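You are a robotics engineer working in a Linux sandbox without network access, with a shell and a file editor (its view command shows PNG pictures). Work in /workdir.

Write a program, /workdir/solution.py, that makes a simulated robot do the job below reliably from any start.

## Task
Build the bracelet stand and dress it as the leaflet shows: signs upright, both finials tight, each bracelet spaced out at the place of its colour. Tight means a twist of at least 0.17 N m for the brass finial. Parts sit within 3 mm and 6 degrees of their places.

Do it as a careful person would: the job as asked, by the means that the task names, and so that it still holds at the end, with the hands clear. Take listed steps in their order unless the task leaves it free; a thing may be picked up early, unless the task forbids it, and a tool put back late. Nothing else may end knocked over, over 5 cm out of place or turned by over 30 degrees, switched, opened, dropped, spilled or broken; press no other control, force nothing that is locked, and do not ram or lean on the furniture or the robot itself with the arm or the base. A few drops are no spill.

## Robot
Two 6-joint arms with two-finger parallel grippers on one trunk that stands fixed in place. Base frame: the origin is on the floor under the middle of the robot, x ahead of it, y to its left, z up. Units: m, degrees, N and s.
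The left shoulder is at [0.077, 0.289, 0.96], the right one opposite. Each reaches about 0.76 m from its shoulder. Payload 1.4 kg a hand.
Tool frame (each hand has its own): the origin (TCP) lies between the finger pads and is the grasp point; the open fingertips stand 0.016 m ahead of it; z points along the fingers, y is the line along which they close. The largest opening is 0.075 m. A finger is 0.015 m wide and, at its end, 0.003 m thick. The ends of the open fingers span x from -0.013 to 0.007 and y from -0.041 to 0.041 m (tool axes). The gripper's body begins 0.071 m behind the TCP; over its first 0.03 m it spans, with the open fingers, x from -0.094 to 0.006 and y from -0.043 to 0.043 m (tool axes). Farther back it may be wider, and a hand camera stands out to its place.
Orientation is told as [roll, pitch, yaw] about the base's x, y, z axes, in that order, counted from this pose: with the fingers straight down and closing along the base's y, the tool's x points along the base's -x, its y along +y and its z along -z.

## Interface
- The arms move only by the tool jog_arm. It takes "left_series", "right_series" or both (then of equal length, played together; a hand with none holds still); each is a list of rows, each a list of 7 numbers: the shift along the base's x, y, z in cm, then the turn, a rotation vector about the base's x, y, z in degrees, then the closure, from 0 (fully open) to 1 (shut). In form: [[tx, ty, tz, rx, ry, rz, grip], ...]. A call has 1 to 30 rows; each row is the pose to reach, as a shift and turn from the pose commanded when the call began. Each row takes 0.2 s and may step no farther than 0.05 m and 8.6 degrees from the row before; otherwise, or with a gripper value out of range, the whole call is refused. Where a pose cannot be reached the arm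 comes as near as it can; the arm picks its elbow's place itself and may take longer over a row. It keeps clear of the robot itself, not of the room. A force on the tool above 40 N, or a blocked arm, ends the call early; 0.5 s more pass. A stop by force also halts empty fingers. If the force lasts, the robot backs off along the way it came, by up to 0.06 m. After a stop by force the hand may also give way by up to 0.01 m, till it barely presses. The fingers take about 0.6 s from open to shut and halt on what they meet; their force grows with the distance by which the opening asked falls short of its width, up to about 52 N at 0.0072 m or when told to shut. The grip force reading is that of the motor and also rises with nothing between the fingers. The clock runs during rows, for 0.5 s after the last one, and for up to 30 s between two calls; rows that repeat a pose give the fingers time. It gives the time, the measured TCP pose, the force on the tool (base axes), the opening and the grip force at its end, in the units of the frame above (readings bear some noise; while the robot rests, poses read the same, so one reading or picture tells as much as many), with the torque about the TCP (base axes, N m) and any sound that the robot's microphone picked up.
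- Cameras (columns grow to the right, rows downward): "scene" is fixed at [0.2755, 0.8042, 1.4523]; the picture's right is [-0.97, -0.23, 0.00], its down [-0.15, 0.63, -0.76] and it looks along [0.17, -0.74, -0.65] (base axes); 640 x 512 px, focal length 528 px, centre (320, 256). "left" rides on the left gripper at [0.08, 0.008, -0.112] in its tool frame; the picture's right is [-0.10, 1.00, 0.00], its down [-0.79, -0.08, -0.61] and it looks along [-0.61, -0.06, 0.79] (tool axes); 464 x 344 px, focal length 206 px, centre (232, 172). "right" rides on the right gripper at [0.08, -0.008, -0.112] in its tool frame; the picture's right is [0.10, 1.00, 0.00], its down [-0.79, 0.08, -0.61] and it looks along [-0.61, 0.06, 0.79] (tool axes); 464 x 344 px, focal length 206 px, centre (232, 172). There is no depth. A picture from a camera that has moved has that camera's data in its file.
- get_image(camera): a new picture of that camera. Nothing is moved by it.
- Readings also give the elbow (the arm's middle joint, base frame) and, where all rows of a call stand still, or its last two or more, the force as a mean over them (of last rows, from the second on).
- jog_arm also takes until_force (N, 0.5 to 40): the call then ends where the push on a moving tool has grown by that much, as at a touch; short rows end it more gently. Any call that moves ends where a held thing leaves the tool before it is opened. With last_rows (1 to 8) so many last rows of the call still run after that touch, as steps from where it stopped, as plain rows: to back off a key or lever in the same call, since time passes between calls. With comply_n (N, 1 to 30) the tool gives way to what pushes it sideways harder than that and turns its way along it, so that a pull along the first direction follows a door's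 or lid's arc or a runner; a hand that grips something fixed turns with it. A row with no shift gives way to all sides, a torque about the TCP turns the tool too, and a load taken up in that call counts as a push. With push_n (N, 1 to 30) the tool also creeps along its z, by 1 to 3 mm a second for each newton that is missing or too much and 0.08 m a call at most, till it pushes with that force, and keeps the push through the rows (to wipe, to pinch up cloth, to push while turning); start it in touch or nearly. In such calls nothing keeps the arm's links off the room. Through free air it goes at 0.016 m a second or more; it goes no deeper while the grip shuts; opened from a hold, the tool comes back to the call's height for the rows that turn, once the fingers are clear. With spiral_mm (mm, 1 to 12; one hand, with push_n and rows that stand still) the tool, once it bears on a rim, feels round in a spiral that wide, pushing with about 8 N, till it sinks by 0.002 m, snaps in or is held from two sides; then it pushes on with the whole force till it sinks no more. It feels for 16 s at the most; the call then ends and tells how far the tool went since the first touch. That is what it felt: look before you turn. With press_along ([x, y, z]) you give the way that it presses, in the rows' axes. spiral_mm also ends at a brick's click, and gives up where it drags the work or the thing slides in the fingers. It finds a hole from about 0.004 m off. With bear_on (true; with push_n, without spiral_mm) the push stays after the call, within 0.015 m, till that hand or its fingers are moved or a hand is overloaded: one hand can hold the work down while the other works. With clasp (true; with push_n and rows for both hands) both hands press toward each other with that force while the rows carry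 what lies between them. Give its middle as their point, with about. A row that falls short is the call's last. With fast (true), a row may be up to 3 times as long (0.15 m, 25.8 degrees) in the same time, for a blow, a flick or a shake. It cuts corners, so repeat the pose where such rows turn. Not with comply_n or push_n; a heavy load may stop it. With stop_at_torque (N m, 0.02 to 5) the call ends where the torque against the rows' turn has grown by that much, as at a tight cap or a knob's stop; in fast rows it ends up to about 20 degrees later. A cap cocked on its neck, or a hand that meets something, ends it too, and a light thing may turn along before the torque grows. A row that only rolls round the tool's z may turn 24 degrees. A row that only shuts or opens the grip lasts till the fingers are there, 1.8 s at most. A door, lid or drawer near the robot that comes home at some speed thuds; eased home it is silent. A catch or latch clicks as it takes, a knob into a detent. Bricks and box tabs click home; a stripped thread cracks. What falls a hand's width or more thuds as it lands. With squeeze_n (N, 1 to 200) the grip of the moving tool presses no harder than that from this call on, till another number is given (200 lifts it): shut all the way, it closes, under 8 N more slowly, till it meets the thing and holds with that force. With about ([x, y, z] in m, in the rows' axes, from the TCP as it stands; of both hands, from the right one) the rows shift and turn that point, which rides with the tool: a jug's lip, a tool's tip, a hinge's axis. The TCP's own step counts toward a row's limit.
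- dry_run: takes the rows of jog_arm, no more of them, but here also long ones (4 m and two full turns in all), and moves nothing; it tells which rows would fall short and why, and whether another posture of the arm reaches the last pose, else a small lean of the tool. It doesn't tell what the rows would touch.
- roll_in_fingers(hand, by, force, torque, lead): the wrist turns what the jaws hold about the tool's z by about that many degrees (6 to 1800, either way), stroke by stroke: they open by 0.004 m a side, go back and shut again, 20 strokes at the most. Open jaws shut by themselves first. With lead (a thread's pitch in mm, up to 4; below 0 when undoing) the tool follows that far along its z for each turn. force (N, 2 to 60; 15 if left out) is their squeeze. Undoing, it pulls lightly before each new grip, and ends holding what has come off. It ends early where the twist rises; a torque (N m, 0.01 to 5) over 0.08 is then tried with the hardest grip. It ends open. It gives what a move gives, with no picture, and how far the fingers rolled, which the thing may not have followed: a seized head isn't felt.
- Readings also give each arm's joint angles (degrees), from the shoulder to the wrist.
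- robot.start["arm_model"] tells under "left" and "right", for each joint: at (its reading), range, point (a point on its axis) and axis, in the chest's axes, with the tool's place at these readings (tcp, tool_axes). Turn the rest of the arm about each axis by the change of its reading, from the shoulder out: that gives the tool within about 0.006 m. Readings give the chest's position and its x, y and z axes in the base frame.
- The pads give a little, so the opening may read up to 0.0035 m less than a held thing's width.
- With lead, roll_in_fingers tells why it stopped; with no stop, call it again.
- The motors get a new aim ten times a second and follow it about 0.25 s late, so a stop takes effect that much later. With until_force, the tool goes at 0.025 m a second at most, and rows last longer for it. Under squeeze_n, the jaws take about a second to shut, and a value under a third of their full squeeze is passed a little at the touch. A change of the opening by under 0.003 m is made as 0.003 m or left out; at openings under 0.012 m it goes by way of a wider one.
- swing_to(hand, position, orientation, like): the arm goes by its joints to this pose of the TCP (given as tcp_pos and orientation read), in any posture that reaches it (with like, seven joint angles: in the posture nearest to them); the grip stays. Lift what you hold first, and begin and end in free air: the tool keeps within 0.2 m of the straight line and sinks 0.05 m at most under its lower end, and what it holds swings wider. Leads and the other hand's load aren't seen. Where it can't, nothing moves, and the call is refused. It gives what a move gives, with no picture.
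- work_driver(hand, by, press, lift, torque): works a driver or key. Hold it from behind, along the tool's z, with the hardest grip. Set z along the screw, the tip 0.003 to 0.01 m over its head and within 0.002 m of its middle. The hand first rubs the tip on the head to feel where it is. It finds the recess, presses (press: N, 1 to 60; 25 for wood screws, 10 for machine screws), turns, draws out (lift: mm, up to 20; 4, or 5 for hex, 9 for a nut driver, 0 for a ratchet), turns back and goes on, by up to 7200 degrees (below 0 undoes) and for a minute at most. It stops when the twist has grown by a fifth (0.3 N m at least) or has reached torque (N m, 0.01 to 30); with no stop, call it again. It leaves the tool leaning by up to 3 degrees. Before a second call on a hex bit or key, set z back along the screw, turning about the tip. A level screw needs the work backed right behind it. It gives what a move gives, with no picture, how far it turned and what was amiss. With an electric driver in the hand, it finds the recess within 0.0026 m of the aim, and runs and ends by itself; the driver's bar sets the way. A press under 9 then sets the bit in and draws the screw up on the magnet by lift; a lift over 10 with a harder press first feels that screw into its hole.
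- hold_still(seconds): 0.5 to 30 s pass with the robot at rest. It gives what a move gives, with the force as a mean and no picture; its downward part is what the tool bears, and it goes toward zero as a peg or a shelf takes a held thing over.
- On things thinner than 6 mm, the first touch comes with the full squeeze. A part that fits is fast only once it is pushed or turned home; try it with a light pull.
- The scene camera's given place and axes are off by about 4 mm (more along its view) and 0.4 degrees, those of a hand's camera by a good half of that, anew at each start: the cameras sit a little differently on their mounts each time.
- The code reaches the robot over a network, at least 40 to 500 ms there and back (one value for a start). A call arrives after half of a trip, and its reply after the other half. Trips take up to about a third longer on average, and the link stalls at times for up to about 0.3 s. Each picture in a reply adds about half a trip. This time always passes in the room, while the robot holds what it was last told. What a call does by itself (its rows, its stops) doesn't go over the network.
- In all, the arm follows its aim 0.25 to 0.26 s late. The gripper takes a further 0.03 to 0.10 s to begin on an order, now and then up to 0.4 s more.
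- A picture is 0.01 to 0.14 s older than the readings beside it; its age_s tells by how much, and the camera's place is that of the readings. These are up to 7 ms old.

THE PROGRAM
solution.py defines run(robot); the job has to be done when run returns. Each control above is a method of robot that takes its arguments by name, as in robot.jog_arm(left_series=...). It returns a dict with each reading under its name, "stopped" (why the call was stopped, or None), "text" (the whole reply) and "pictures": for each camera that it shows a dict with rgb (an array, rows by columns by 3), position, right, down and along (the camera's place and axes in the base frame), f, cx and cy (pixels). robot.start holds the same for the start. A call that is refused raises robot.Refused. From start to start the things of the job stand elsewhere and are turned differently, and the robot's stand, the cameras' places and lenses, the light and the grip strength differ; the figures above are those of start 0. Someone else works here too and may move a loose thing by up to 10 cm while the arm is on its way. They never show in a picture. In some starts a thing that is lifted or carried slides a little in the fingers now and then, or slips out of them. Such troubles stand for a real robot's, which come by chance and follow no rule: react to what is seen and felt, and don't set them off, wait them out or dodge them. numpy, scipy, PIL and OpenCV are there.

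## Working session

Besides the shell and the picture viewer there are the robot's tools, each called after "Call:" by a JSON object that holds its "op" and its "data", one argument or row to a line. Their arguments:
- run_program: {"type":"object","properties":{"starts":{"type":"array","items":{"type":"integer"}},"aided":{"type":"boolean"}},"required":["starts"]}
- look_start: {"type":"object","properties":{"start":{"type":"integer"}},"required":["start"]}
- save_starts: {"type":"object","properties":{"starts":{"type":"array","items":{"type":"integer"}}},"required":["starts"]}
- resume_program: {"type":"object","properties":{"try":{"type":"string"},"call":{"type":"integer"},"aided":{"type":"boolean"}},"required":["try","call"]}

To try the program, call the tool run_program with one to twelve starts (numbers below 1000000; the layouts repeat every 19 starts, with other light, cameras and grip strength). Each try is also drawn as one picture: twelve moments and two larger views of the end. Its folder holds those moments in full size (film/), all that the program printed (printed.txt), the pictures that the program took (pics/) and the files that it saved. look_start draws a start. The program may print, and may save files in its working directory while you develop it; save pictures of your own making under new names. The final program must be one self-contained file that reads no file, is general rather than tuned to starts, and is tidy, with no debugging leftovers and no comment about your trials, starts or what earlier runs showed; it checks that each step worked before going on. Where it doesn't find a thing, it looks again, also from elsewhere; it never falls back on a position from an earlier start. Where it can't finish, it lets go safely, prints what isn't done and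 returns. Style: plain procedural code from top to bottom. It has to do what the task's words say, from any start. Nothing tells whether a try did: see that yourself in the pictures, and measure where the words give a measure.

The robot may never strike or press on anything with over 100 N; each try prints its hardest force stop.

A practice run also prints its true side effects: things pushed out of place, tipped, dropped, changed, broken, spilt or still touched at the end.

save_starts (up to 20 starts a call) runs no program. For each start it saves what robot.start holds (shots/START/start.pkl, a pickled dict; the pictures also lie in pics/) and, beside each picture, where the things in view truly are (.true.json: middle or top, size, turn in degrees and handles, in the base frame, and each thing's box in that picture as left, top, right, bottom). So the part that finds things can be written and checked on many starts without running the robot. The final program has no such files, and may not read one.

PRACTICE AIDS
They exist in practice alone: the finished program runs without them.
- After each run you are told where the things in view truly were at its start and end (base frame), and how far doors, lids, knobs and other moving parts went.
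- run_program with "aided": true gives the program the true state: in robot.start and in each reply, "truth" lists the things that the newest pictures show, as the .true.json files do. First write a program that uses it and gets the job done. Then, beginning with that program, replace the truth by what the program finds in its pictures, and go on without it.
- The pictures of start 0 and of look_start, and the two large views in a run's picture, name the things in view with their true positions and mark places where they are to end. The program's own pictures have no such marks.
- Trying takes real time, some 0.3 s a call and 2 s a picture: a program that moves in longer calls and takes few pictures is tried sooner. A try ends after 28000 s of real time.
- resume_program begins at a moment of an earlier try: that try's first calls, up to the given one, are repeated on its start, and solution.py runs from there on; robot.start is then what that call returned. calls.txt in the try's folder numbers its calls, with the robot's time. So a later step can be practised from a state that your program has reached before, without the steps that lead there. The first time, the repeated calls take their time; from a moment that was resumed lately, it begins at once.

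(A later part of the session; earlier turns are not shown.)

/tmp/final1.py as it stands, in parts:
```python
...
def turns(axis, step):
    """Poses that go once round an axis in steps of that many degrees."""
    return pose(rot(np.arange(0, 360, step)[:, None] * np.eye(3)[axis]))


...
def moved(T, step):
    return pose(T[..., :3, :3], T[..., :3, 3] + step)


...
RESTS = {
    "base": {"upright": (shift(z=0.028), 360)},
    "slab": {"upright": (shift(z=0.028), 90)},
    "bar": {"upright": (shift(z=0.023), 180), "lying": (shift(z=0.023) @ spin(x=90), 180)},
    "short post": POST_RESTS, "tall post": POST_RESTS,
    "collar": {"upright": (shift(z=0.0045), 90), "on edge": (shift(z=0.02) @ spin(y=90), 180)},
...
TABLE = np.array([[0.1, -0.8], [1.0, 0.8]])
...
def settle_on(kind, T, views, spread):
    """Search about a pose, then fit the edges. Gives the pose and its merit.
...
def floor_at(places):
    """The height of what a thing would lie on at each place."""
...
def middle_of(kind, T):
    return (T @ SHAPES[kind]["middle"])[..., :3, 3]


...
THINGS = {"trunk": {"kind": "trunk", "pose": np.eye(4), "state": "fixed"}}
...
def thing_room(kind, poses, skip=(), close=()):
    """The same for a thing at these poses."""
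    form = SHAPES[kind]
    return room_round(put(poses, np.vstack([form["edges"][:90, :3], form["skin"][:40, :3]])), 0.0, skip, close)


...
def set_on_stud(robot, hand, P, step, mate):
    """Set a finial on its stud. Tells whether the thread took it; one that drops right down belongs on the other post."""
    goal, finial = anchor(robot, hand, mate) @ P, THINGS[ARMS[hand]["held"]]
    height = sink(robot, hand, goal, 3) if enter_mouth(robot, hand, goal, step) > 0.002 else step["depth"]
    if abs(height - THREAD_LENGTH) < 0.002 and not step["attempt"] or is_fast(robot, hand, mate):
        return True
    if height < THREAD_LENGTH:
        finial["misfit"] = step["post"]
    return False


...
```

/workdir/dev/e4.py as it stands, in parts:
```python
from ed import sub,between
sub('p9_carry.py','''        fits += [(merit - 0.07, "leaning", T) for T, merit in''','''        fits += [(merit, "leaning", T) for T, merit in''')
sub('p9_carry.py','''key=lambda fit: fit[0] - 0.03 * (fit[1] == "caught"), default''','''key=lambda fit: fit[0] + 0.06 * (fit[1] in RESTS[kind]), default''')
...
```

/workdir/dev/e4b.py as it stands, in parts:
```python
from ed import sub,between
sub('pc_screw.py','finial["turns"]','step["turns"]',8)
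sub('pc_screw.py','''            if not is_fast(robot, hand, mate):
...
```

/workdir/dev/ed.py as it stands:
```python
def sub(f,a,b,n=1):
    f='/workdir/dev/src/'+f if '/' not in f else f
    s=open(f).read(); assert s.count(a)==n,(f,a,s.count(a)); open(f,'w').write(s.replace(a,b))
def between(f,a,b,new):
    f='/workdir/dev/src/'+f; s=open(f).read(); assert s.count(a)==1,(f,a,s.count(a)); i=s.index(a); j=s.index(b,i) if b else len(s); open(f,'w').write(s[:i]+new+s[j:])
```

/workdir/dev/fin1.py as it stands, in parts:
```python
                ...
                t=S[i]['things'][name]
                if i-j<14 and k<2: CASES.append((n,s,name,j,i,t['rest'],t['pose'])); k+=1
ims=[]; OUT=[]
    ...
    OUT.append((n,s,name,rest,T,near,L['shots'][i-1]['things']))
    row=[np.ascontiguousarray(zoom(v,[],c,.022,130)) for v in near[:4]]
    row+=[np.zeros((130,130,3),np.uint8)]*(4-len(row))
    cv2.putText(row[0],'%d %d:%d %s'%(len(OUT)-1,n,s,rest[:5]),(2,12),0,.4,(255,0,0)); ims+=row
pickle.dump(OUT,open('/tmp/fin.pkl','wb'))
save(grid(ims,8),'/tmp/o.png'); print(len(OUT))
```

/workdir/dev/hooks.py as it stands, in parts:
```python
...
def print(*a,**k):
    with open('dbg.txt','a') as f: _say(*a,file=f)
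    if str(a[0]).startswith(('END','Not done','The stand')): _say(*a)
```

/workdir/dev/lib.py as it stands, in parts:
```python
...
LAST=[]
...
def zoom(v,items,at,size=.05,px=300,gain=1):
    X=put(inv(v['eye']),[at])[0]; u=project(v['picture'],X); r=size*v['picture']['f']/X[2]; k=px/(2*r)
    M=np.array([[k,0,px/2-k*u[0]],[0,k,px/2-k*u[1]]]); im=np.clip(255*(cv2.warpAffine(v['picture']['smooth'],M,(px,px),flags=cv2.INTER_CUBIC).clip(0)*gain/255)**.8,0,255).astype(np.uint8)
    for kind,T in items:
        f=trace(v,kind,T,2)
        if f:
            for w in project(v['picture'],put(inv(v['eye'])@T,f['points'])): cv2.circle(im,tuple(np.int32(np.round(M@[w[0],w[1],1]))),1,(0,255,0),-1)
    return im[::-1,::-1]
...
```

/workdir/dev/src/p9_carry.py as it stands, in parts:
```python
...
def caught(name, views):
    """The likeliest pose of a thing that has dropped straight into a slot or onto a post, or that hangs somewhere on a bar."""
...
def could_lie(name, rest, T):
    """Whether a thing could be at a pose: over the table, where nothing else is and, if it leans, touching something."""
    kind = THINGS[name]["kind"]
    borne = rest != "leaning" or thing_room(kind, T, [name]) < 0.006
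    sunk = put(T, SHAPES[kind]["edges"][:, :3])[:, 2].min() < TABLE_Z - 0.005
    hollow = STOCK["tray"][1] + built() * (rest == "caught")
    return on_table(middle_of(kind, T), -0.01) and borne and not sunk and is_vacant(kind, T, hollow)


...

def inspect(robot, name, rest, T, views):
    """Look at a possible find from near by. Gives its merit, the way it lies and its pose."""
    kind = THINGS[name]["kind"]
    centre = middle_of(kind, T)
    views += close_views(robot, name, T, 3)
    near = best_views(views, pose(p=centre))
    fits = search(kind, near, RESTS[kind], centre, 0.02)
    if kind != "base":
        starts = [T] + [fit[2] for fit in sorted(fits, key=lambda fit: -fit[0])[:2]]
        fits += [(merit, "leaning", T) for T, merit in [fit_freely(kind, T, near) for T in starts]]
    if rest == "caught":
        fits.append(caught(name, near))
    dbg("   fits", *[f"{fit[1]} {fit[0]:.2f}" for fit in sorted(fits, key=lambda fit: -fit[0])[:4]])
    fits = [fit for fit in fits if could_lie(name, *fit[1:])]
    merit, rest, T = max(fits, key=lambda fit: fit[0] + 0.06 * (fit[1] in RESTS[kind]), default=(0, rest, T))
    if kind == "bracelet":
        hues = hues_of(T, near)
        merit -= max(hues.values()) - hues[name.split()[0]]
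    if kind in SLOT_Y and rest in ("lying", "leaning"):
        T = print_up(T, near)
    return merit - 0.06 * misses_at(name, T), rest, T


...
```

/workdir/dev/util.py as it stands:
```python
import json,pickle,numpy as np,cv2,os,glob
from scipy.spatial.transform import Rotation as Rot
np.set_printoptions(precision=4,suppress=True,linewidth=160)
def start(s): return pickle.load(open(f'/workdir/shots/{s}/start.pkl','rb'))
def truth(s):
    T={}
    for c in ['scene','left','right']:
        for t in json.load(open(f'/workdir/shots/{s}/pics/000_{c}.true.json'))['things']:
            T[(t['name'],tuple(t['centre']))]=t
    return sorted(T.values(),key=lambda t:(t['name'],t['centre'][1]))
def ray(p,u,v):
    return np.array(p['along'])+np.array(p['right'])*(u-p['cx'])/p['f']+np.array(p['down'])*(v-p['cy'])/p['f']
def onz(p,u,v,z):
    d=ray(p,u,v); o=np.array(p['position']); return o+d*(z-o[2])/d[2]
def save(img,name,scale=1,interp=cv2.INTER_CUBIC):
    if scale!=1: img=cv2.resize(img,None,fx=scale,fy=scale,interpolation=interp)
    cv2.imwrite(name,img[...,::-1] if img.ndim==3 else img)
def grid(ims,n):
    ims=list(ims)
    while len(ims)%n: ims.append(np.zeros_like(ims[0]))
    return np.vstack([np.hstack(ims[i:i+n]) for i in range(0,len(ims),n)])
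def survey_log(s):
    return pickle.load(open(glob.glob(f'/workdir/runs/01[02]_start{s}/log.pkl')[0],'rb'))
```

```bash
cd /workdir/dev; sed -e 's/for n,s in \[.*\]:/for n,s in [(72,3),(72,5),(72,7),(72,8),(72,0)]:/' -e 's/i-j<14 and k<2/i-j>3 and k<3/' -e 's#/tmp/fin.pkl#/tmp/fin_b.pkl#' -e 's/zoom(v,\[\],c,.022,130)/zoom(v,[("finial",T)] if q%2 else [],c,.022,160)/' -e 's/for v in near\[:4\]/for q,v in enumerate(near[:4])/' -e 's/(130,130,3)/(160,160,3)/' fin1.py > fin1b.py; rm -f /tmp/o.png; OMP_NUM_THREADS=1 OPENBLAS_NUM_THREADS=1 python fin1b.py; cd ..; for s in 3 5 7; do echo "=== $s"; sed -n '/LOST finial/,$p' runs/072_start$s/dbg.txt | sed '/yellow/,$d' | grep "FOUND\|take f\|width\|stayed\|pull\|sunk\|park\|seen\|tighten" | cut -c1-120; done
```

```text
11
=== 3
  FOUND finial 1 upturned [0.482 -0.252 0.751] axes x [-0.997 -0.082 -0.000] z [0.000 -0.000 -1.000]
  take finial 2 ('right', 7) [0.476 -0.342 0.751] tool z [0.053 0.641 -0.766]
  seen [-1.3 1.6 0.2 0.0 0.0 -0.0] 0.5398
  seen [-0.2 0.6 0.3 0.0 0.0 -0.0] 0.5871
  width 0.0236 0.024
  sunk [0.7 6.0 5.0 1.2 -0.8 0.2]
  tighten left [30.0 -10.0 -50.0 -90.0]
  park finial 1 right 25 None [0.522 -0.300]
  take finial 1 ('right', 25) [0.482 -0.252 0.751] tool z [0.540 0.193 -0.819]
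  seen [1.2 -0.8 0.2 0.0 0.0 -0.1] 0.6598
  seen [0.2 0.4 0.2 -0.0 0.0 -0.1] 0.6649
  width 0.0239 0.024
  FOUND finial 1 leaning [0.526 -0.293 0.756] axes x [0.729 -0.336 0.596] z [-0.618 0.050 0.784]
  take finial 1 ('right', 1) [0.525 -0.293 0.756] tool z [0.314 -0.020 -0.949]
  seen [-0.5 -0.7 -0.0 0.0 -0.0 0.1] 0.3282
  seen [-0.6 0.5 -0.0 0.0 -0.0 0.1] 0.3443
  width 0.0209 0.024
  stayed finial 1 [0.6 1.6 -0.2 0.0 0.0 0.8] 0.5027
  take finial 1 ('right', 0) [0.526 -0.292 0.756] tool z [0.145 -0.001 -0.989]
  seen [-0.8 -1.8 -0.0 0.0 -0.0 0.0] 0.3805
  seen [-0.9 -0.2 -0.1 -0.0 -0.0 -0.0] 0.407
  width 0.0209 0.024
  stayed finial 1 [0.6 0.3 -0.2 0.0 0.0 0.3] 0.5019
  take finial 1 ('right', 2) [0.527 -0.291 0.756] tool z [0.474 -0.027 -0.880]
  seen [0.3 -1.8 0.0 -0.0 -0.0 -0.0] 0.5067
  seen [-0.7 -0.1 -0.2 0.0 -0.0 0.1] 0.4775
  width 0.0209 0.024
  stayed finial 1 [-0.2 0.9 -0.2 0.0 -0.0 0.3] 0.4203
  take finial 1 ('right', 4) [0.526 -0.290 0.756] tool z [0.746 -0.046 -0.665]
  seen [-0.1 -1.2 -0.1 -0.0 -0.0 -0.0] 0.4206
  seen [0.2 -0.1 -0.0 0.0 -0.0 0.2] 0.4928
  width 0.0209 0.024
  stayed finial 1 [0.0 0.3 -0.0 -0.0 0.0 -0.3] 0.4254
  FOUND finial 1 leaning [0.529 -0.293 0.753] axes x [0.074 -0.113 -0.991] z [-0.207 -0.974 0.095]
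  take finial 1 ('right', 10) [0.529 -0.293 0.753] tool z [0.168 0.389 -0.906]
  seen [-0.8 -0.3 -0.0 0.0 -0.0 0.2] 0.4006
  seen [-0.0 -0.7 0.0 0.0 -0.0 0.1] 0.4609
  width 0.0236 0.024
  pull [-3.0 -2.2 5.1 -0.8 0.9 0.0] 0.2799 0.1841
  sunk [2.7 2.3 4.4 0.5 -0.8 0.1]
  pull [-1.1 -3.0 1.0 -1.1 0.9 -0.4] 0.3948 0.2465
  sunk [-1.4 -1.3 -1.4 -0.3 0.4 0.1]
  tighten left [55.0 1.7 -51.7 -105.0]
=== 5
  FOUND finial 1 upright [0.463 -0.350 0.751] axes x [0.977 -0.212 -0.000] z [0.000 0.000 1.000]
  take finial 2 ('right', 5) [0.479 -0.447 0.751] tool z [0.330 -0.089 -0.940]
  seen [-0.6 0.1 -0.0 0.0 -0.0 -0.0] 0.6007
  seen [0.1 0.7 -0.1 -0.0 -0.0 -0.0] 0.5977
  width 0.0238 0.024
  FOUND finial 2 upturned [0.541 -0.037 0.751] axes x [-0.997 -0.081 0.000] z [-0.000 0.000 -1.000]
  park finial 2 right 21 None [0.397 -0.425]
  take finial 2 ('right', 21) [0.541 -0.037 0.751] tool z [-0.046 0.572 -0.819]
  seen [-0.2 -1.2 -0.0 0.0 -0.0 -0.0] 0.6423
  seen [-0.2 -0.3 0.1 -0.0 0.0 -0.0] 0.6045
  width 0.024 0.024
  FOUND finial 2 leaning [0.394 -0.419 0.754] axes x [0.960 -0.276 -0.037] z [-0.017 -0.190 0.982]
  take finial 2 ('right', 6) [0.394 -0.419 0.754] tool z [0.134 -0.313 -0.940]
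  seen [0.1 -1.2 0.1 0.0 0.0 -0.0] 0.6055
  seen [0.5 0.6 -0.1 0.0 0.0 0.0] 0.5388
  width 0.024 0.024
  pull [-0.4 -1.9 9.9 -0.4 0.4 -0.2] 0.735 0.1628
  sunk [-1.3 -2.2 4.0 -0.0 0.2 -0.1]
  pull [-1.2 -0.9 9.7 -0.3 0.5 0.0] 0.7363 0.2869
  park finial 2 right 0 upright [0.447 -0.450]
  FOUND finial 2 leaning [0.441 -0.458 0.753] axes x [0.622 -0.748 -0.232] z [-0.151 -0.405 0.902]
  take finial 1 ('right', 5) [0.463 -0.350 0.751] tool z [0.341 0.016 -0.940]
  seen [0.2 0.2 -0.0 0.0 -0.0 0.0] 0.6024
  seen [0.1 0.8 0.0 -0.0 -0.0 0.0] 0.6165
  width 0.0238 0.024
  sunk [0.3 -0.4 -0.4 0.4 0.0 -0.1]
  pull [1.1 -0.4 10.7 -0.3 0.3 -0.1] 0.7447 0.2048
  park finial 1 right 0 upright [0.397 -0.550]
  take finial 2 ('right', 7) [0.441 -0.458 0.753] tool z [0.049 -0.269 -0.962]
  seen [-0.6 -0.7 0.1 -0.0 -0.0 -0.1] 0.551
  seen [-0.5 0.5 -0.0 0.0 -0.0 -0.1] 0.4647
  width 0.0211 0.024
  stayed finial 2 [-1.3 -2.6 0.0 -0.0 0.0 -0.0] 0.4825
  take finial 2 ('right', 0) [0.440 -0.460 0.753] tool z [-0.047 -0.064 -0.997]
  seen [0.1 0.3 -0.0 -0.0 0.0 -0.0] 0.432
  seen [0.6 -0.2 -0.0 0.0 -0.0 -0.0] 0.426
  width 0.0211 0.024
  stayed finial 2 [-1.1 3.1 -0.2 -0.0 -0.0 -0.5] 0.4616
  FOUND finial 2 leaning [0.439 -0.456 0.753] axes x [0.773 -0.618 0.140] z [-0.035 0.179 0.983]
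  take finial 2 ('right', 1) [0.439 -0.456 0.753] tool z [-0.088 0.146 -0.985]
  seen [0.5 -0.2 0.0 -0.0 -0.0 0.0] 0.4976
  seen [-0.5 0.6 -0.0 -0.0 0.0 -0.0] 0.4757
  width 0.0273 0.024
  stayed finial 2 [4.3 5.5 0.1 -0.0 -0.0 -0.1] 0.4361
  FOUND finial 2 lying [0.445 -0.451 0.752] axes x [0.000 -0.000 -1.000] z [0.933 -0.360 0.000]
  park finial 2 right 18 lying [0.422 -0.425]
  take finial 2 ('right', 18) [0.445 -0.451 0.752] tool z [0.000 -0.000 -1.000]
  seen [-0.0 0.1 0.0 -0.0 -0.0 0.5] 0.6043
  seen [-0.1 0.7 0.1 -0.0 0.0 0.0] 0.5982
  width 0.0238 0.024
  take finial 2 ('right', 10) [0.421 -0.425 0.752] tool z [-0.354 -0.354 -0.866]
  seen [-0.5 -0.1 -0.0 -0.0 0.0 -0.0] 0.6125
  seen [-0.6 -0.3 -0.0 -0.0 0.0 -0.3] 0.572
  width 0.0238 0.024
  sunk [2.9 0.1 4.4 0.3 -0.4 -0.0]
  tighten right [100.0 60.0 20.0 -20.0]
  take finial 1 ('right', 4) [0.394 -0.546 0.751] tool z [0.150 -0.087 -0.985]
  seen [-0.1 -0.3 0.1 0.0 0.0 0.0] 0.6979
  seen [0.2 -0.3 0.1 0.0 -0.0 -0.0] 0.6567
  width 0.024 0.024
  sunk [0.9 2.2 4.6 0.7 -0.2 0.1]
  tighten left [45.0 -5.0 -55.0 -105.0]
=== 7
  FOUND finial 1 leaning [0.437 -0.277 0.756] axes x [0.370 -0.909 0.190] z [-0.460 -0.002 0.888]
  take finial 2 ('right', 6) [0.355 -0.456 0.751] tool z [-0.018 -0.500 -0.866]
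  seen [-1.3 0.2 0.1 -0.0 0.0 0.0] 0.6455
  seen [0.3 0.9 0.0 -0.0 0.0 -0.0] 0.6974
  width 0.0238 0.024
  sunk [-1.5 3.4 5.3 1.0 -0.5 -0.2]
  tighten right [100.0 60.0 20.0 -20.0]
  take finial 1 ('right', 2) [0.437 -0.277 0.756] tool z [0.301 -0.027 -0.953]
  seen [1.0 0.6 0.1 0.0 0.0 0.1] 0.4788
  seen [-0.4 0.3 0.0 0.0 0.0 -0.0] 0.5005
  width 0.0211 0.024
  stayed finial 1 [-10.0 -5.9 0.0 0.0 -0.0 0.2] 0.3787
  FOUND finial 1 leaning [0.427 -0.283 0.756] axes x [0.538 -0.807 0.242] z [-0.282 0.098 0.954]
  take finial 1 ('right', 4) [0.427 -0.283 0.756] tool z [0.427 -0.168 -0.888]
  seen [0.0 0.0 0.0 -0.0 0.0 -0.1] 0.4758
  seen [-0.4 -0.4 -0.0 0.0 0.0 -0.0] 0.5555
  width 0.0266 0.024
  stayed finial 1 [0.2 -0.6 -0.0 -0.0 0.0 0.1] 0.4943
  take finial 1 ('right', 3) [0.427 -0.284 0.756] tool z [0.282 -0.098 -0.955]
  seen [-0.4 0.7 -0.1 -0.0 -0.0 -0.0] 0.5996
  seen [-0.2 -0.5 -0.1 -0.0 -0.0 -0.2] 0.6075
  width 0.0208 0.024
  stayed finial 1 [0.1 -3.8 0.0 -0.0 -0.0 -0.2] 0.5386
  take finial 1 ('right', 1) [0.427 -0.288 0.756] tool z [-0.063 -0.127 -0.990]
  seen [0.0 0.2 -0.0 -0.0 -0.0 -0.0] 0.4758
  seen [0.7 0.3 0.0 -0.0 0.0 0.0] 0.5007
  width 0.021 0.024
  stayed finial 1 [2.1 -5.2 0.1 0.0 0.0 0.1] 0.5098
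  FOUND finial 1 leaning [0.431 -0.290 0.753] axes x [-0.377 -0.019 -0.926] z [-0.085 0.996 0.014]
  take finial 1 ('right', 11) [0.431 -0.290 0.753] tool z [-0.029 -0.702 -0.711]
  seen [-0.7 1.3 -0.0 -0.0 0.0 -0.0] 0.5551
  seen [-0.2 0.9 0.1 -0.0 -0.0 -0.2] 0.5476
  width 0.0238 0.024
  pull [-1.0 -0.8 7.6 -0.5 0.1 0.1] 0.4772 0.3684
  sunk [0.1 0.9 7.1 -0.1 -1.0 0.3]
  pull [-1.1 1.1 3.2 -0.1 0.4 0.1] 0.6177 0.5873
  sunk [-0.6 -0.4 -1.2 -0.0 0.0 -0.1]
  tighten right [105.0 55.0 5.0 -45.0]
```

View /tmp/o.png

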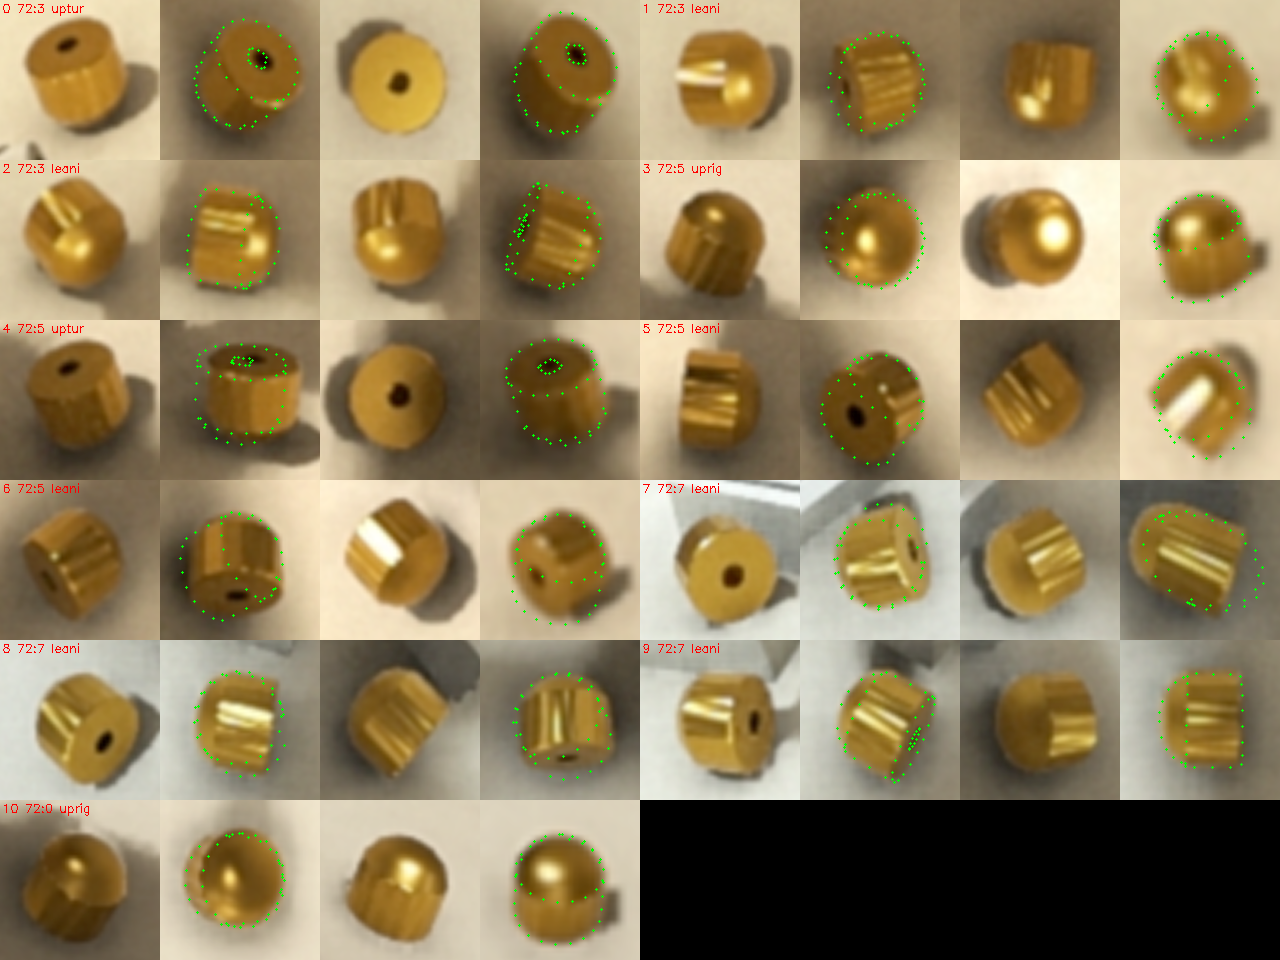

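```bash
cd /workdir/dev; python - <<'EOF'
from ed import *
sub('p9_carry.py','''    if rest == "caught":
        fits.append(caught(name, near))
''','''    if kind == "finial":
        fits += lying_fits(kind, middle_of(kind, max(fits, key=lambda fit: fit[0])[2]), near)
    if rest == "caught":
        fits.append(caught(name, near))
''')
sub('p9_carry.py','''def inspect(robot, name''','''def lying_fits(kind, place, views):
    """Fits of a roundish thing that lies on its side at a place, from every heading."""
    poses = moved(turns(2, 20) @ RESTS[kind]["lying"][0], np.r_[place[:2], floor_at(place[None])])
    return [(merit, "lying", T) for T, merit in [settle_on(kind, T, views, [2.5, 2.5, 0.5, 0, 0, 6]) for T in poses]]


def inspect(robot, name''')
sub('p9_carry.py','''thing_room(kind, T, [name]) < 0.006''','''thing_room(kind, T, [name] + ["table"] * (kind == "finial")) < 0.006''')
EOF
cat > fin4.py <<'EOF'
from lib import *
OUT=pickle.load(open(sys.argv[1],'rb')); ims=[]
close_views=lambda *a:[]
for k in range(len(OUT)):
    n,s,name,rest,T,near,things=OUT[k]; THINGS.clear(); THINGS.update(things); TABLE[:]=[[.1,-.8],[1,.8]]; THINGS[name]['missed']=[]
    t0=time.process_time(); m,r,X=inspect(None,name,rest if rest!='caught' else 'upright',T,list(near))
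    print('%2d %-8s -> %.2f %-8s'%(k,rest,m,r),np.round(X[:3,2],2),*LAST[1:],'%.1fs'%(time.process_time()-t0),flush=True)
    row=[np.ascontiguousarray(zoom(v,[('finial',X)],middle_of('finial',X),.022,130)) for v in near[:3]]
    row+=[np.zeros((130,130,3),np.uint8)]*(3-len(row)); cv2.putText(row[0],'%d %s'%(k,r),(2,12),0,.4,(255,0,0)); ims+=row
save(grid(ims,9),sys.argv[2])
EOF
export OMP_NUM_THREADS=1 OPENBLAS_NUM_THREADS=1; rm -f /tmp/o.png; python fin4.py /tmp/fin.pkl /tmp/o2.png > /tmp/a.txt & python fin4.py /tmp/fin_b.pkl /tmp/o.png; wait; cat /tmp/a.txt
```

```text
Traceback (most recent call last):
  File "/workdir/dev/fin4.py", line 6, in <module>
    t0=time.process_time(); m,r,X=inspect(None,name,rest if rest!='caught' else 'upright',T,list(near))
                                  ~~~~~~~^^^^^^^^^^^^^^^^^^^^^^^^^^^^^^^^^^^^^^^^^^^^^^^^^^^^^^^^^^^^^^
  File "/workdir/dev/src/p9_carry.py", line 284, in inspect
    views += close_views(robot, name, T, 3)
             ~~~~~~~~~~~^^^^^^^^^^^^^^^^^^^
  File "/workdir/dev/src/p9_carry.py", line 271, in close_views
    return circle(robot, nearer_hand(middle_of(kind, T)), middle_of(kind, T), 0.19 + 0.5 * SHAPES[kind]["radius"], count)
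  File "/workdir/dev/src/p7_look.py", line 74, in circle
    views += filter(None, [look_at(robot, hand, point, distance, views, without)])
                           ~~~~~~~^^^^^^^^^^^^^^^^^^^^^^^^^^^^^^^^^^^^^^^^^^^^^^
  File "/workdir/dev/src/p7_look.py", line 56, in look_at
    cost = strain(q) + np.abs(q - ARMS[hand]["q"]).max(1) / 120 + 2 * (sides[:, 2] - 0.85) ** 2 + 12 * (sides @ across) ** 4
                                  ~~~~~~~~~~^^^^^
KeyError: 'q'
Traceback (most recent call last):
  File "/workdir/dev/fin4.py", line 6, in <module>
    t0=time.process_time(); m,r,X=inspect(None,name,rest if rest!='caught' else 'upright',T,list(near))
                                  ~~~~~~~^^^^^^^^^^^^^^^^^^^^^^^^^^^^^^^^^^^^^^^^^^^^^^^^^^^^^^^^^^^^^^
  File "/workdir/dev/src/p9_carry.py", line 284, in inspect
    views += close_views(robot, name, T, 3)
             ~~~~~~~~~~~^^^^^^^^^^^^^^^^^^^
  File "/workdir/dev/src/p9_carry.py", line 271, in close_views
    return circle(robot, nearer_hand(middle_of(kind, T)), middle_of(kind, T), 0.19 + 0.5 * SHAPES[kind]["radius"], count)
  File "/workdir/dev/src/p7_look.py", line 74, in circle
    views += filter(None, [look_at(robot, hand, point, distance, views, without)])
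                           ~~~~~~~^^^^^^^^^^^^^^^^^^^^^^^^^^^^^^^^^^^^^^^^^^^^^^
  File "/workdir/dev/src/p7_look.py", line 56, in look_at
    cost = strain(q) + np.abs(q - ARMS[hand]["q"]).max(1) / 120 + 2 * (sides[:, 2] - 0.85) ** 2 + 12 * (sides @ across) ** 4
                                  ~~~~~~~~~~^^^^^
KeyError: 'q'
```

```bash
cd /workdir/dev; sed -i "1s/.*/exec(open('\/workdir\/dev\/lib.py').read())/" fin4.py; export OMP_NUM_THREADS=1 OPENBLAS_NUM_THREADS=1; rm -f /tmp/o.png; python fin4.py /tmp/fin.pkl /tmp/o2.png > /tmp/a.txt & python fin4.py /tmp/fin_b.pkl /tmp/o.png; wait; cat /tmp/a.txt
```

```text
 0 upturned -> 0.75 upturned [ 0. -0. -1.] leaning 0.76 leaning 0.76 leaning 0.75 upturned 0.75 2.1s
 1 leaning  -> 0.62 lying    [ 0.01 -1.   -0.  ] leaning 0.65 lying 0.62 leaning 0.61 leaning 0.60 2.1s
 2 leaning  -> 0.65 lying    [-0.03 -1.   -0.  ] lying 0.65 lying 0.61 leaning 0.58 lying 0.53 2.0s
 3 upright  -> 0.64 upright  [ 0. -0.  1.] leaning 0.64 upright 0.64 upright 0.63 leaning 0.63 2.1s
 4 upturned -> 0.63 upturned [-0.  0. -1.] leaning 0.63 upturned 0.63 leaning 0.63 leaning 0.62 2.0s
 5 leaning  -> 0.70 lying    [ 0.27 -0.96 -0.  ] lying 0.70 lying 0.69 lying 0.65 lying 0.63 2.0s
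 6 leaning  -> 0.71 lying    [ 0.87 -0.5  -0.  ] lying 0.71 lying 0.70 lying 0.70 leaning 0.68 2.0s
 7 leaning  -> 0.68 lying    [0.35 0.94 0.  ] lying 0.68 lying 0.67 lying 0.67 leaning 0.67 2.1s
 8 leaning  -> 0.67 lying    [-0.25  0.97  0.  ] lying 0.67 lying 0.66 leaning 0.65 lying 0.64 2.0s
 9 leaning  -> 0.63 lying    [-0.06  1.   -0.  ] lying 0.63 leaning 0.62 lying 0.59 lying 0.59 2.1s
10 upright  -> 0.75 upright  [-0. -0.  1.] leaning 0.75 leaning 0.75 upright 0.75 leaning 0.74 2.1s
 0 upright  -> 0.73 upright  [0. 0. 1.] upright 0.73 upright 0.73 leaning 0.73 leaning 0.72 2.0s
 1 upright  -> 0.73 upright  [-0.  0.  1.] upright 0.73 leaning 0.72 leaning 0.72 leaning 0.72 2.1s
 2 upright  -> 0.67 upright  [ 0. -0.  1.] upright 0.67 leaning 0.67 leaning 0.66 leaning 0.50 2.0s
 3 upright  -> 0.73 upright  [-0.  0.  1.] leaning 0.73 upright 0.73 upright 0.72 leaning 0.72 2.1s
 4 lying    -> 0.00 lying    [-1.   -0.05  0.  ] leaning 0.53 lying 0.51 lying 0.48 leaning 0.48 1.8s
 5 upturned -> 0.65 upturned [-0. -0. -1.] upturned 0.65 upturned 0.65 upturned 0.65 leaning 0.63 2.2s
 6 upright  -> 0.39 upright  [ 0. -0.  1.] leaning 0.53 leaning 0.49 leaning 0.42 upright 0.39 2.1s
 7 leaning  -> 0.47 upright  [-0.  0.  1.] leaning 0.57 leaning 0.56 leaning 0.51 upright 0.47 0.6s
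 8 lying    -> 0.69 lying    [0.17 0.99 0.  ] leaning 0.70 lying 0.69 leaning 0.69 lying 0.69 2.1s
 9 upright  -> 0.68 upright  [0. 0. 1.] upright 0.68 leaning 0.68 leaning 0.68 leaning 0.67 2.2s
10 upright  -> 0.66 upright  [ 0. -0.  1.] leaning 0.68 leaning 0.68 leaning 0.67 upright 0.66 2.3s
11 upturned -> 0.70 upturned [-0.  0. -1.] leaning 0.70 upturned 0.70 leaning 0.69 leaning 0.62 2.1s
12 leaning  -> 0.69 lying    [ 0.03 -1.   -0.  ] lying 0.69 lying 0.68 lying 0.66 leaning 0.66 1.9s
```

View /tmp/o.png

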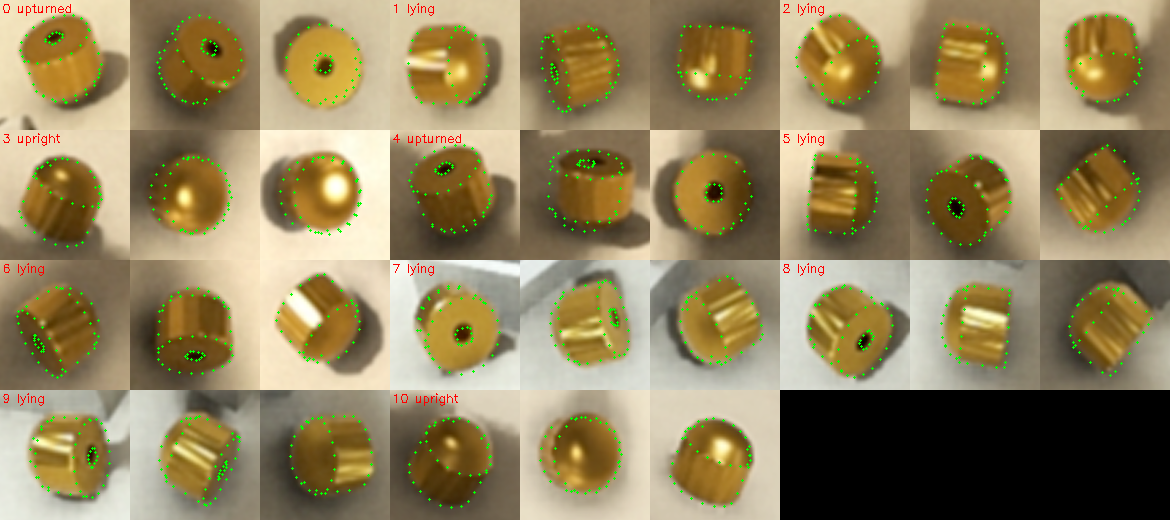

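```bash
cd /workdir/dev; python - <<'EOF'
from ed import *
sub('pc_screw.py',' and not step["attempt"] or is_fast',' or is_fast')
EOF
cp -r src /tmp/src_bak20; ./build.sh && cp ../solution.py /tmp/final1.py && python unused.py /tmp/final1.py; cat build.sh; head -20 ../solution.py; grep -n "dbg\|open(\|pickle\|truth\|import" ../solution.py; cat src/p4_calib.py
```

```text
2832 solution.py
max line 140 0
#!/bin/bash
# usage: build.sh [dev main file] [state pickle]  -> solution.py
cd /workdir
if [ -n "$1" ]; then
  echo "import os,sys; PRE=('numpy' in sys.modules,os.environ.get('OPENBLAS_NUM_THREADS'),os.environ.get('OMP_NUM_THREADS')); os.environ['OPENBLAS_NUM_THREADS']=os.environ['OMP_NUM_THREADS']='1'" > solution.py
  cat dev/src/p*.py dev/hooks.py dev/$1 >> solution.py
else cat dev/src/p*.py | grep -v '^ *dbg(' > solution.py; fi
python -m py_compile solution.py && wc -l solution.py
"""Build the bracelet stand and dress it as the leaflet shows, guided by the two hand cameras."""

import numpy as np
import cv2
from scipy.optimize import least_squares, linear_sum_assignment
from scipy.sparse.csgraph import dijkstra
from scipy.spatial.transform import Rotation


# ---------------------------------------------------------------- poses

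def rot(turn):
    """Rotation matrix (or matrices) of a rotation vector in degrees."""
    return Rotation.from_rotvec(np.asarray(turn, float), degrees=True).as_matrix()


def turn_of(R):
    return Rotation.from_matrix(R[..., :3, :3]).as_rotvec(degrees=True)


3:import numpy as np
4:import cv2
5:from scipy.optimize import least_squares, linear_sum_assignment
6:from scipy.sparse.csgraph import dijkstra
7:from scipy.spatial.transform import Rotation


# ---------------------------------------------------------------- where the hands truly are

# An arm's errors (degrees and mm), row by row: joint zeros, its mount's shift and turn, its camera's shift and turn,
# and the joints' backlash, flex and play. Each has a usual value and a spread.
ERROR_MEAN = np.array([[0, 0.37, 0.29, -0.3, 0, 0], [0, 0, 0, 0, -0.97, 0], [0, 0, 0, 0, 0, 0],
                       [-0.12, -0.02, 0, -0.01, -0.05, -0.05], [0, -0.04, -0.05, -0.18, 0, 0], [0, 0, 0, -0.14, -0.19, 0]])
ERROR_SPREAD = np.array([[0.6, 0.6, 0.6, 2.5, 2, 3], [8, 5, 2.5, 0.3, 0.35, 0], [0.4, 0.4, 0.4, 0.3, 0.3, 0.3],
                         [0.07] * 6, [0, 0.03, 0.03, 0.2, 0.2, 0], [0, 0, 0, 0.15, 0.15, 0]])
ARMS = {hand: {"errors": ERROR_MEAN, "mount": CAMERA_MOUNT[hand]} for hand in SIDE}


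def joint_error(hand, q, way, errors):
    zeros, _, _, backlash, flex, slack = errors
    torque = weight_torque(hand, q)
    return zeros + backlash * way + flex * torque + slack * np.tanh(10 * torque)


def mount_error(hand, errors):
    return pose(p=shoulder(hand)) @ nudge(errors[1]) @ pose(p=-shoulder(hand))


def true_tool(hand, q, way=0.0, errors=None):
    """The pose of the tool at these joint readings, after the joints last moved this way."""
    errors = ARMS[hand]["errors"] if errors is None else errors
    return mount_error(hand, errors) @ forward(hand, q + joint_error(hand, q, way, errors))


def joints_for(hand, T, way=0.0):
    """The joint readings at which the tool truly has this pose; NaN where there are none."""
    errors = ARMS[hand]["errors"]
    q = inverse(hand, inv(mount_error(hand, errors)) @ T)
    return q - joint_error(hand, q - errors[0], way, errors)


def camera_on(hand, errors=None):
    errors = ARMS[hand]["errors"] if errors is None else errors
    return nudge(errors[2]) @ ARMS[hand]["mount"]


def eye_of(picture, errors=None):
    return true_tool(picture["hand"], picture["q"], picture["way"], errors) @ camera_on(picture["hand"], errors)


def fit_mount(hand, pictures):
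    """Find the camera's place on the gripper from pictures of the open fingers."""
    views = [view_of({**picture, "free": np.ones_like(picture["free"])}, CAMERA_MOUNT[hand]) for picture in pictures]
    fingers = refine("fingers", np.eye(4), views, [2.5, 2.5, 2.5, 0.02, 0.02, 0.02], 10)[0]
    ARMS[hand]["mount"] = inv(fingers) @ CAMERA_MOUNT[hand]


def fit_cast(hand, pictures):
    """Find the colour that this camera gives to the table top."""
    tints = np.vstack([table_pixels(picture, eye_of(picture)) for picture in pictures])
    ARMS[hand]["cast"] = np.median(tints[tints[:, 2] > np.percentile(tints[:, 2], 45)], 0)
    for picture in pictures:
        balance(picture, eye_of(picture), ARMS[hand]["cast"])


def rough_errors(hand, pictures):
    """Search for the joint zeros at which all pictures show the base in one place. Gives that pose, or None."""
    ARMS[hand]["errors"] = ERROR_MEAN
    fit_cast(hand, pictures)
    views = [view_of(picture, eye_of(picture)) for picture in pictures]
    poses = hunches("slab", "upright", chart(views, (0.1, -0.5), (0.85, 0.55)), 20)
    if not len(poses):
        return None
    start = poses[np.argmax(sum(likeness("slab", poses, views)))]
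    random, mean, spread = np.random.default_rng(2), np.zeros(12), np.eye(12)
    for _ in range(9):
        z = random.multivariate_normal(mean, spread, 250)
        errors = np.repeat(ERROR_MEAN[:, None], len(z), 1)
        errors[0] += z[:, :6] * ERROR_SPREAD[0]
        errors[1, :, :3] += z[:, 6:9] * ERROR_SPREAD[1, :3]
        poses = start @ nudge(np.c_[25 * z[:, 9:11], np.zeros((len(z), 3)), 5 * z[:, 11]])
        score = sum(sum(likeness("slab", view["eye"] @ inv(eye_of(view["picture"], errors)) @ poses, [view], 80)) for view in views)
        best = np.argsort(0.03 * (z[:, :9] ** 2).sum(1) - score)[:30]
        mean, spread = z[best].mean(0), 0.75 * np.cov(z[best].T) + 0.25 * spread
    ARMS[hand]["errors"] = errors[:, best].mean(1)
    return poses[best[0]]


def sighting(picture, kind, T, reach):
    """The base's pose in the camera by one picture alone, or None if that isn't clear."""
    view = view_of(picture, eye_of(picture))
    T, share, count, information = refine(kind, T, [view], [10, 10, 10, 3, 3, 3], reach, view["eye"])
    if share < 0.8 or count < 60:
        return None
    noise = np.diag(np.repeat([0.0003, np.radians(0.06)], 3) ** 2) * (1 if kind == "base" else 25)
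    weight = np.linalg.cholesky(np.linalg.inv(np.linalg.inv(information + np.eye(6)) + noise)).T
    return picture["q"], picture["way"], inv(view["eye"]) @ T, weight


def fit_errors(sightings, base):
    """Fit the arms' errors and the base's pose to the sightings of each hand. Gives the pose and each one's misfit."""
    stacks = {hand: [np.array(part) for part in zip(*found)] for hand, found in sightings.items()}
    errors_in = lambda z: zip(stacks, ERROR_MEAN + ERROR_SPREAD * z[3:].reshape(-1, 6, 6))
    base_in = lambda z: base @ nudge(np.array([z[0], z[1], 0, 0, 0, z[2]]))

    def misfits(z):
        rows = []
        for hand, errors in errors_in(z):
            q, way, seen, weight = stacks[hand]
            off = seen @ inv(base_in(z)) @ true_tool(hand, q, way, errors) @ camera_on(hand, errors)
            rows.append(np.einsum("nij,nj->ni", weight, np.c_[off[:, :3, 3], np.radians(turn_of(off))]))
        return np.vstack(rows)

    def eased(z):
        rows = misfits(z)
        return np.r_[(rows / (1 + (rows ** 2).sum(1, keepdims=True) / 25) ** 0.35).ravel(), z[3:]]

    start = [(ARMS[hand]["errors"] - ERROR_MEAN).ravel() / np.maximum(ERROR_SPREAD.ravel(), 1e-6) for hand in stacks]
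    z = least_squares(eased, np.concatenate([np.zeros(3)] + start), ftol=1e-3, max_nfev=30).x
    for hand, errors in errors_in(z):
        ARMS[hand]["errors"] = errors
    return base_in(z), np.linalg.norm(misfits(z), axis=1)


def calibrate(pictures, base, rounds=(("base", 5), ("base", 3))):
    """Improve the errors of the arms that took these pictures. Gives the base's pose, or None if they don't agree on one."""
    for kind, reach in rounds:
        found = {}
        for picture in pictures:
            found.setdefault(picture["hand"], []).extend(filter(None, [sighting(picture, kind, base, reach)]))
        if min(map(len, found.values())) < 4:
            return None
        base, misfits = fit_errors(found, pose(rot([0, 0, yaw_of(base)]), np.r_[base[:2, 3], TABLE_Z + 0.028]))
    return base if np.median(misfits) < 5 else None


def first_calibration(hand, pictures):
    """The same for an arm of which nothing is known yet."""
    base = rough_errors(hand, pictures)
    if base is None or (base := calibrate(pictures, base, (("slab", 8), ("slab", 5)))) is None:
        return None
    views = best_views([view_of(picture, eye_of(picture)) for picture in pictures], base, 8)
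    fits = [settle_on("base", base @ spin(z=yaw), views, [2, 2, 0, 0, 0, 1]) for yaw in (0, 90, 180, 270)]
    return calibrate(pictures, max(fits, key=lambda fit: fit[1])[0])
```

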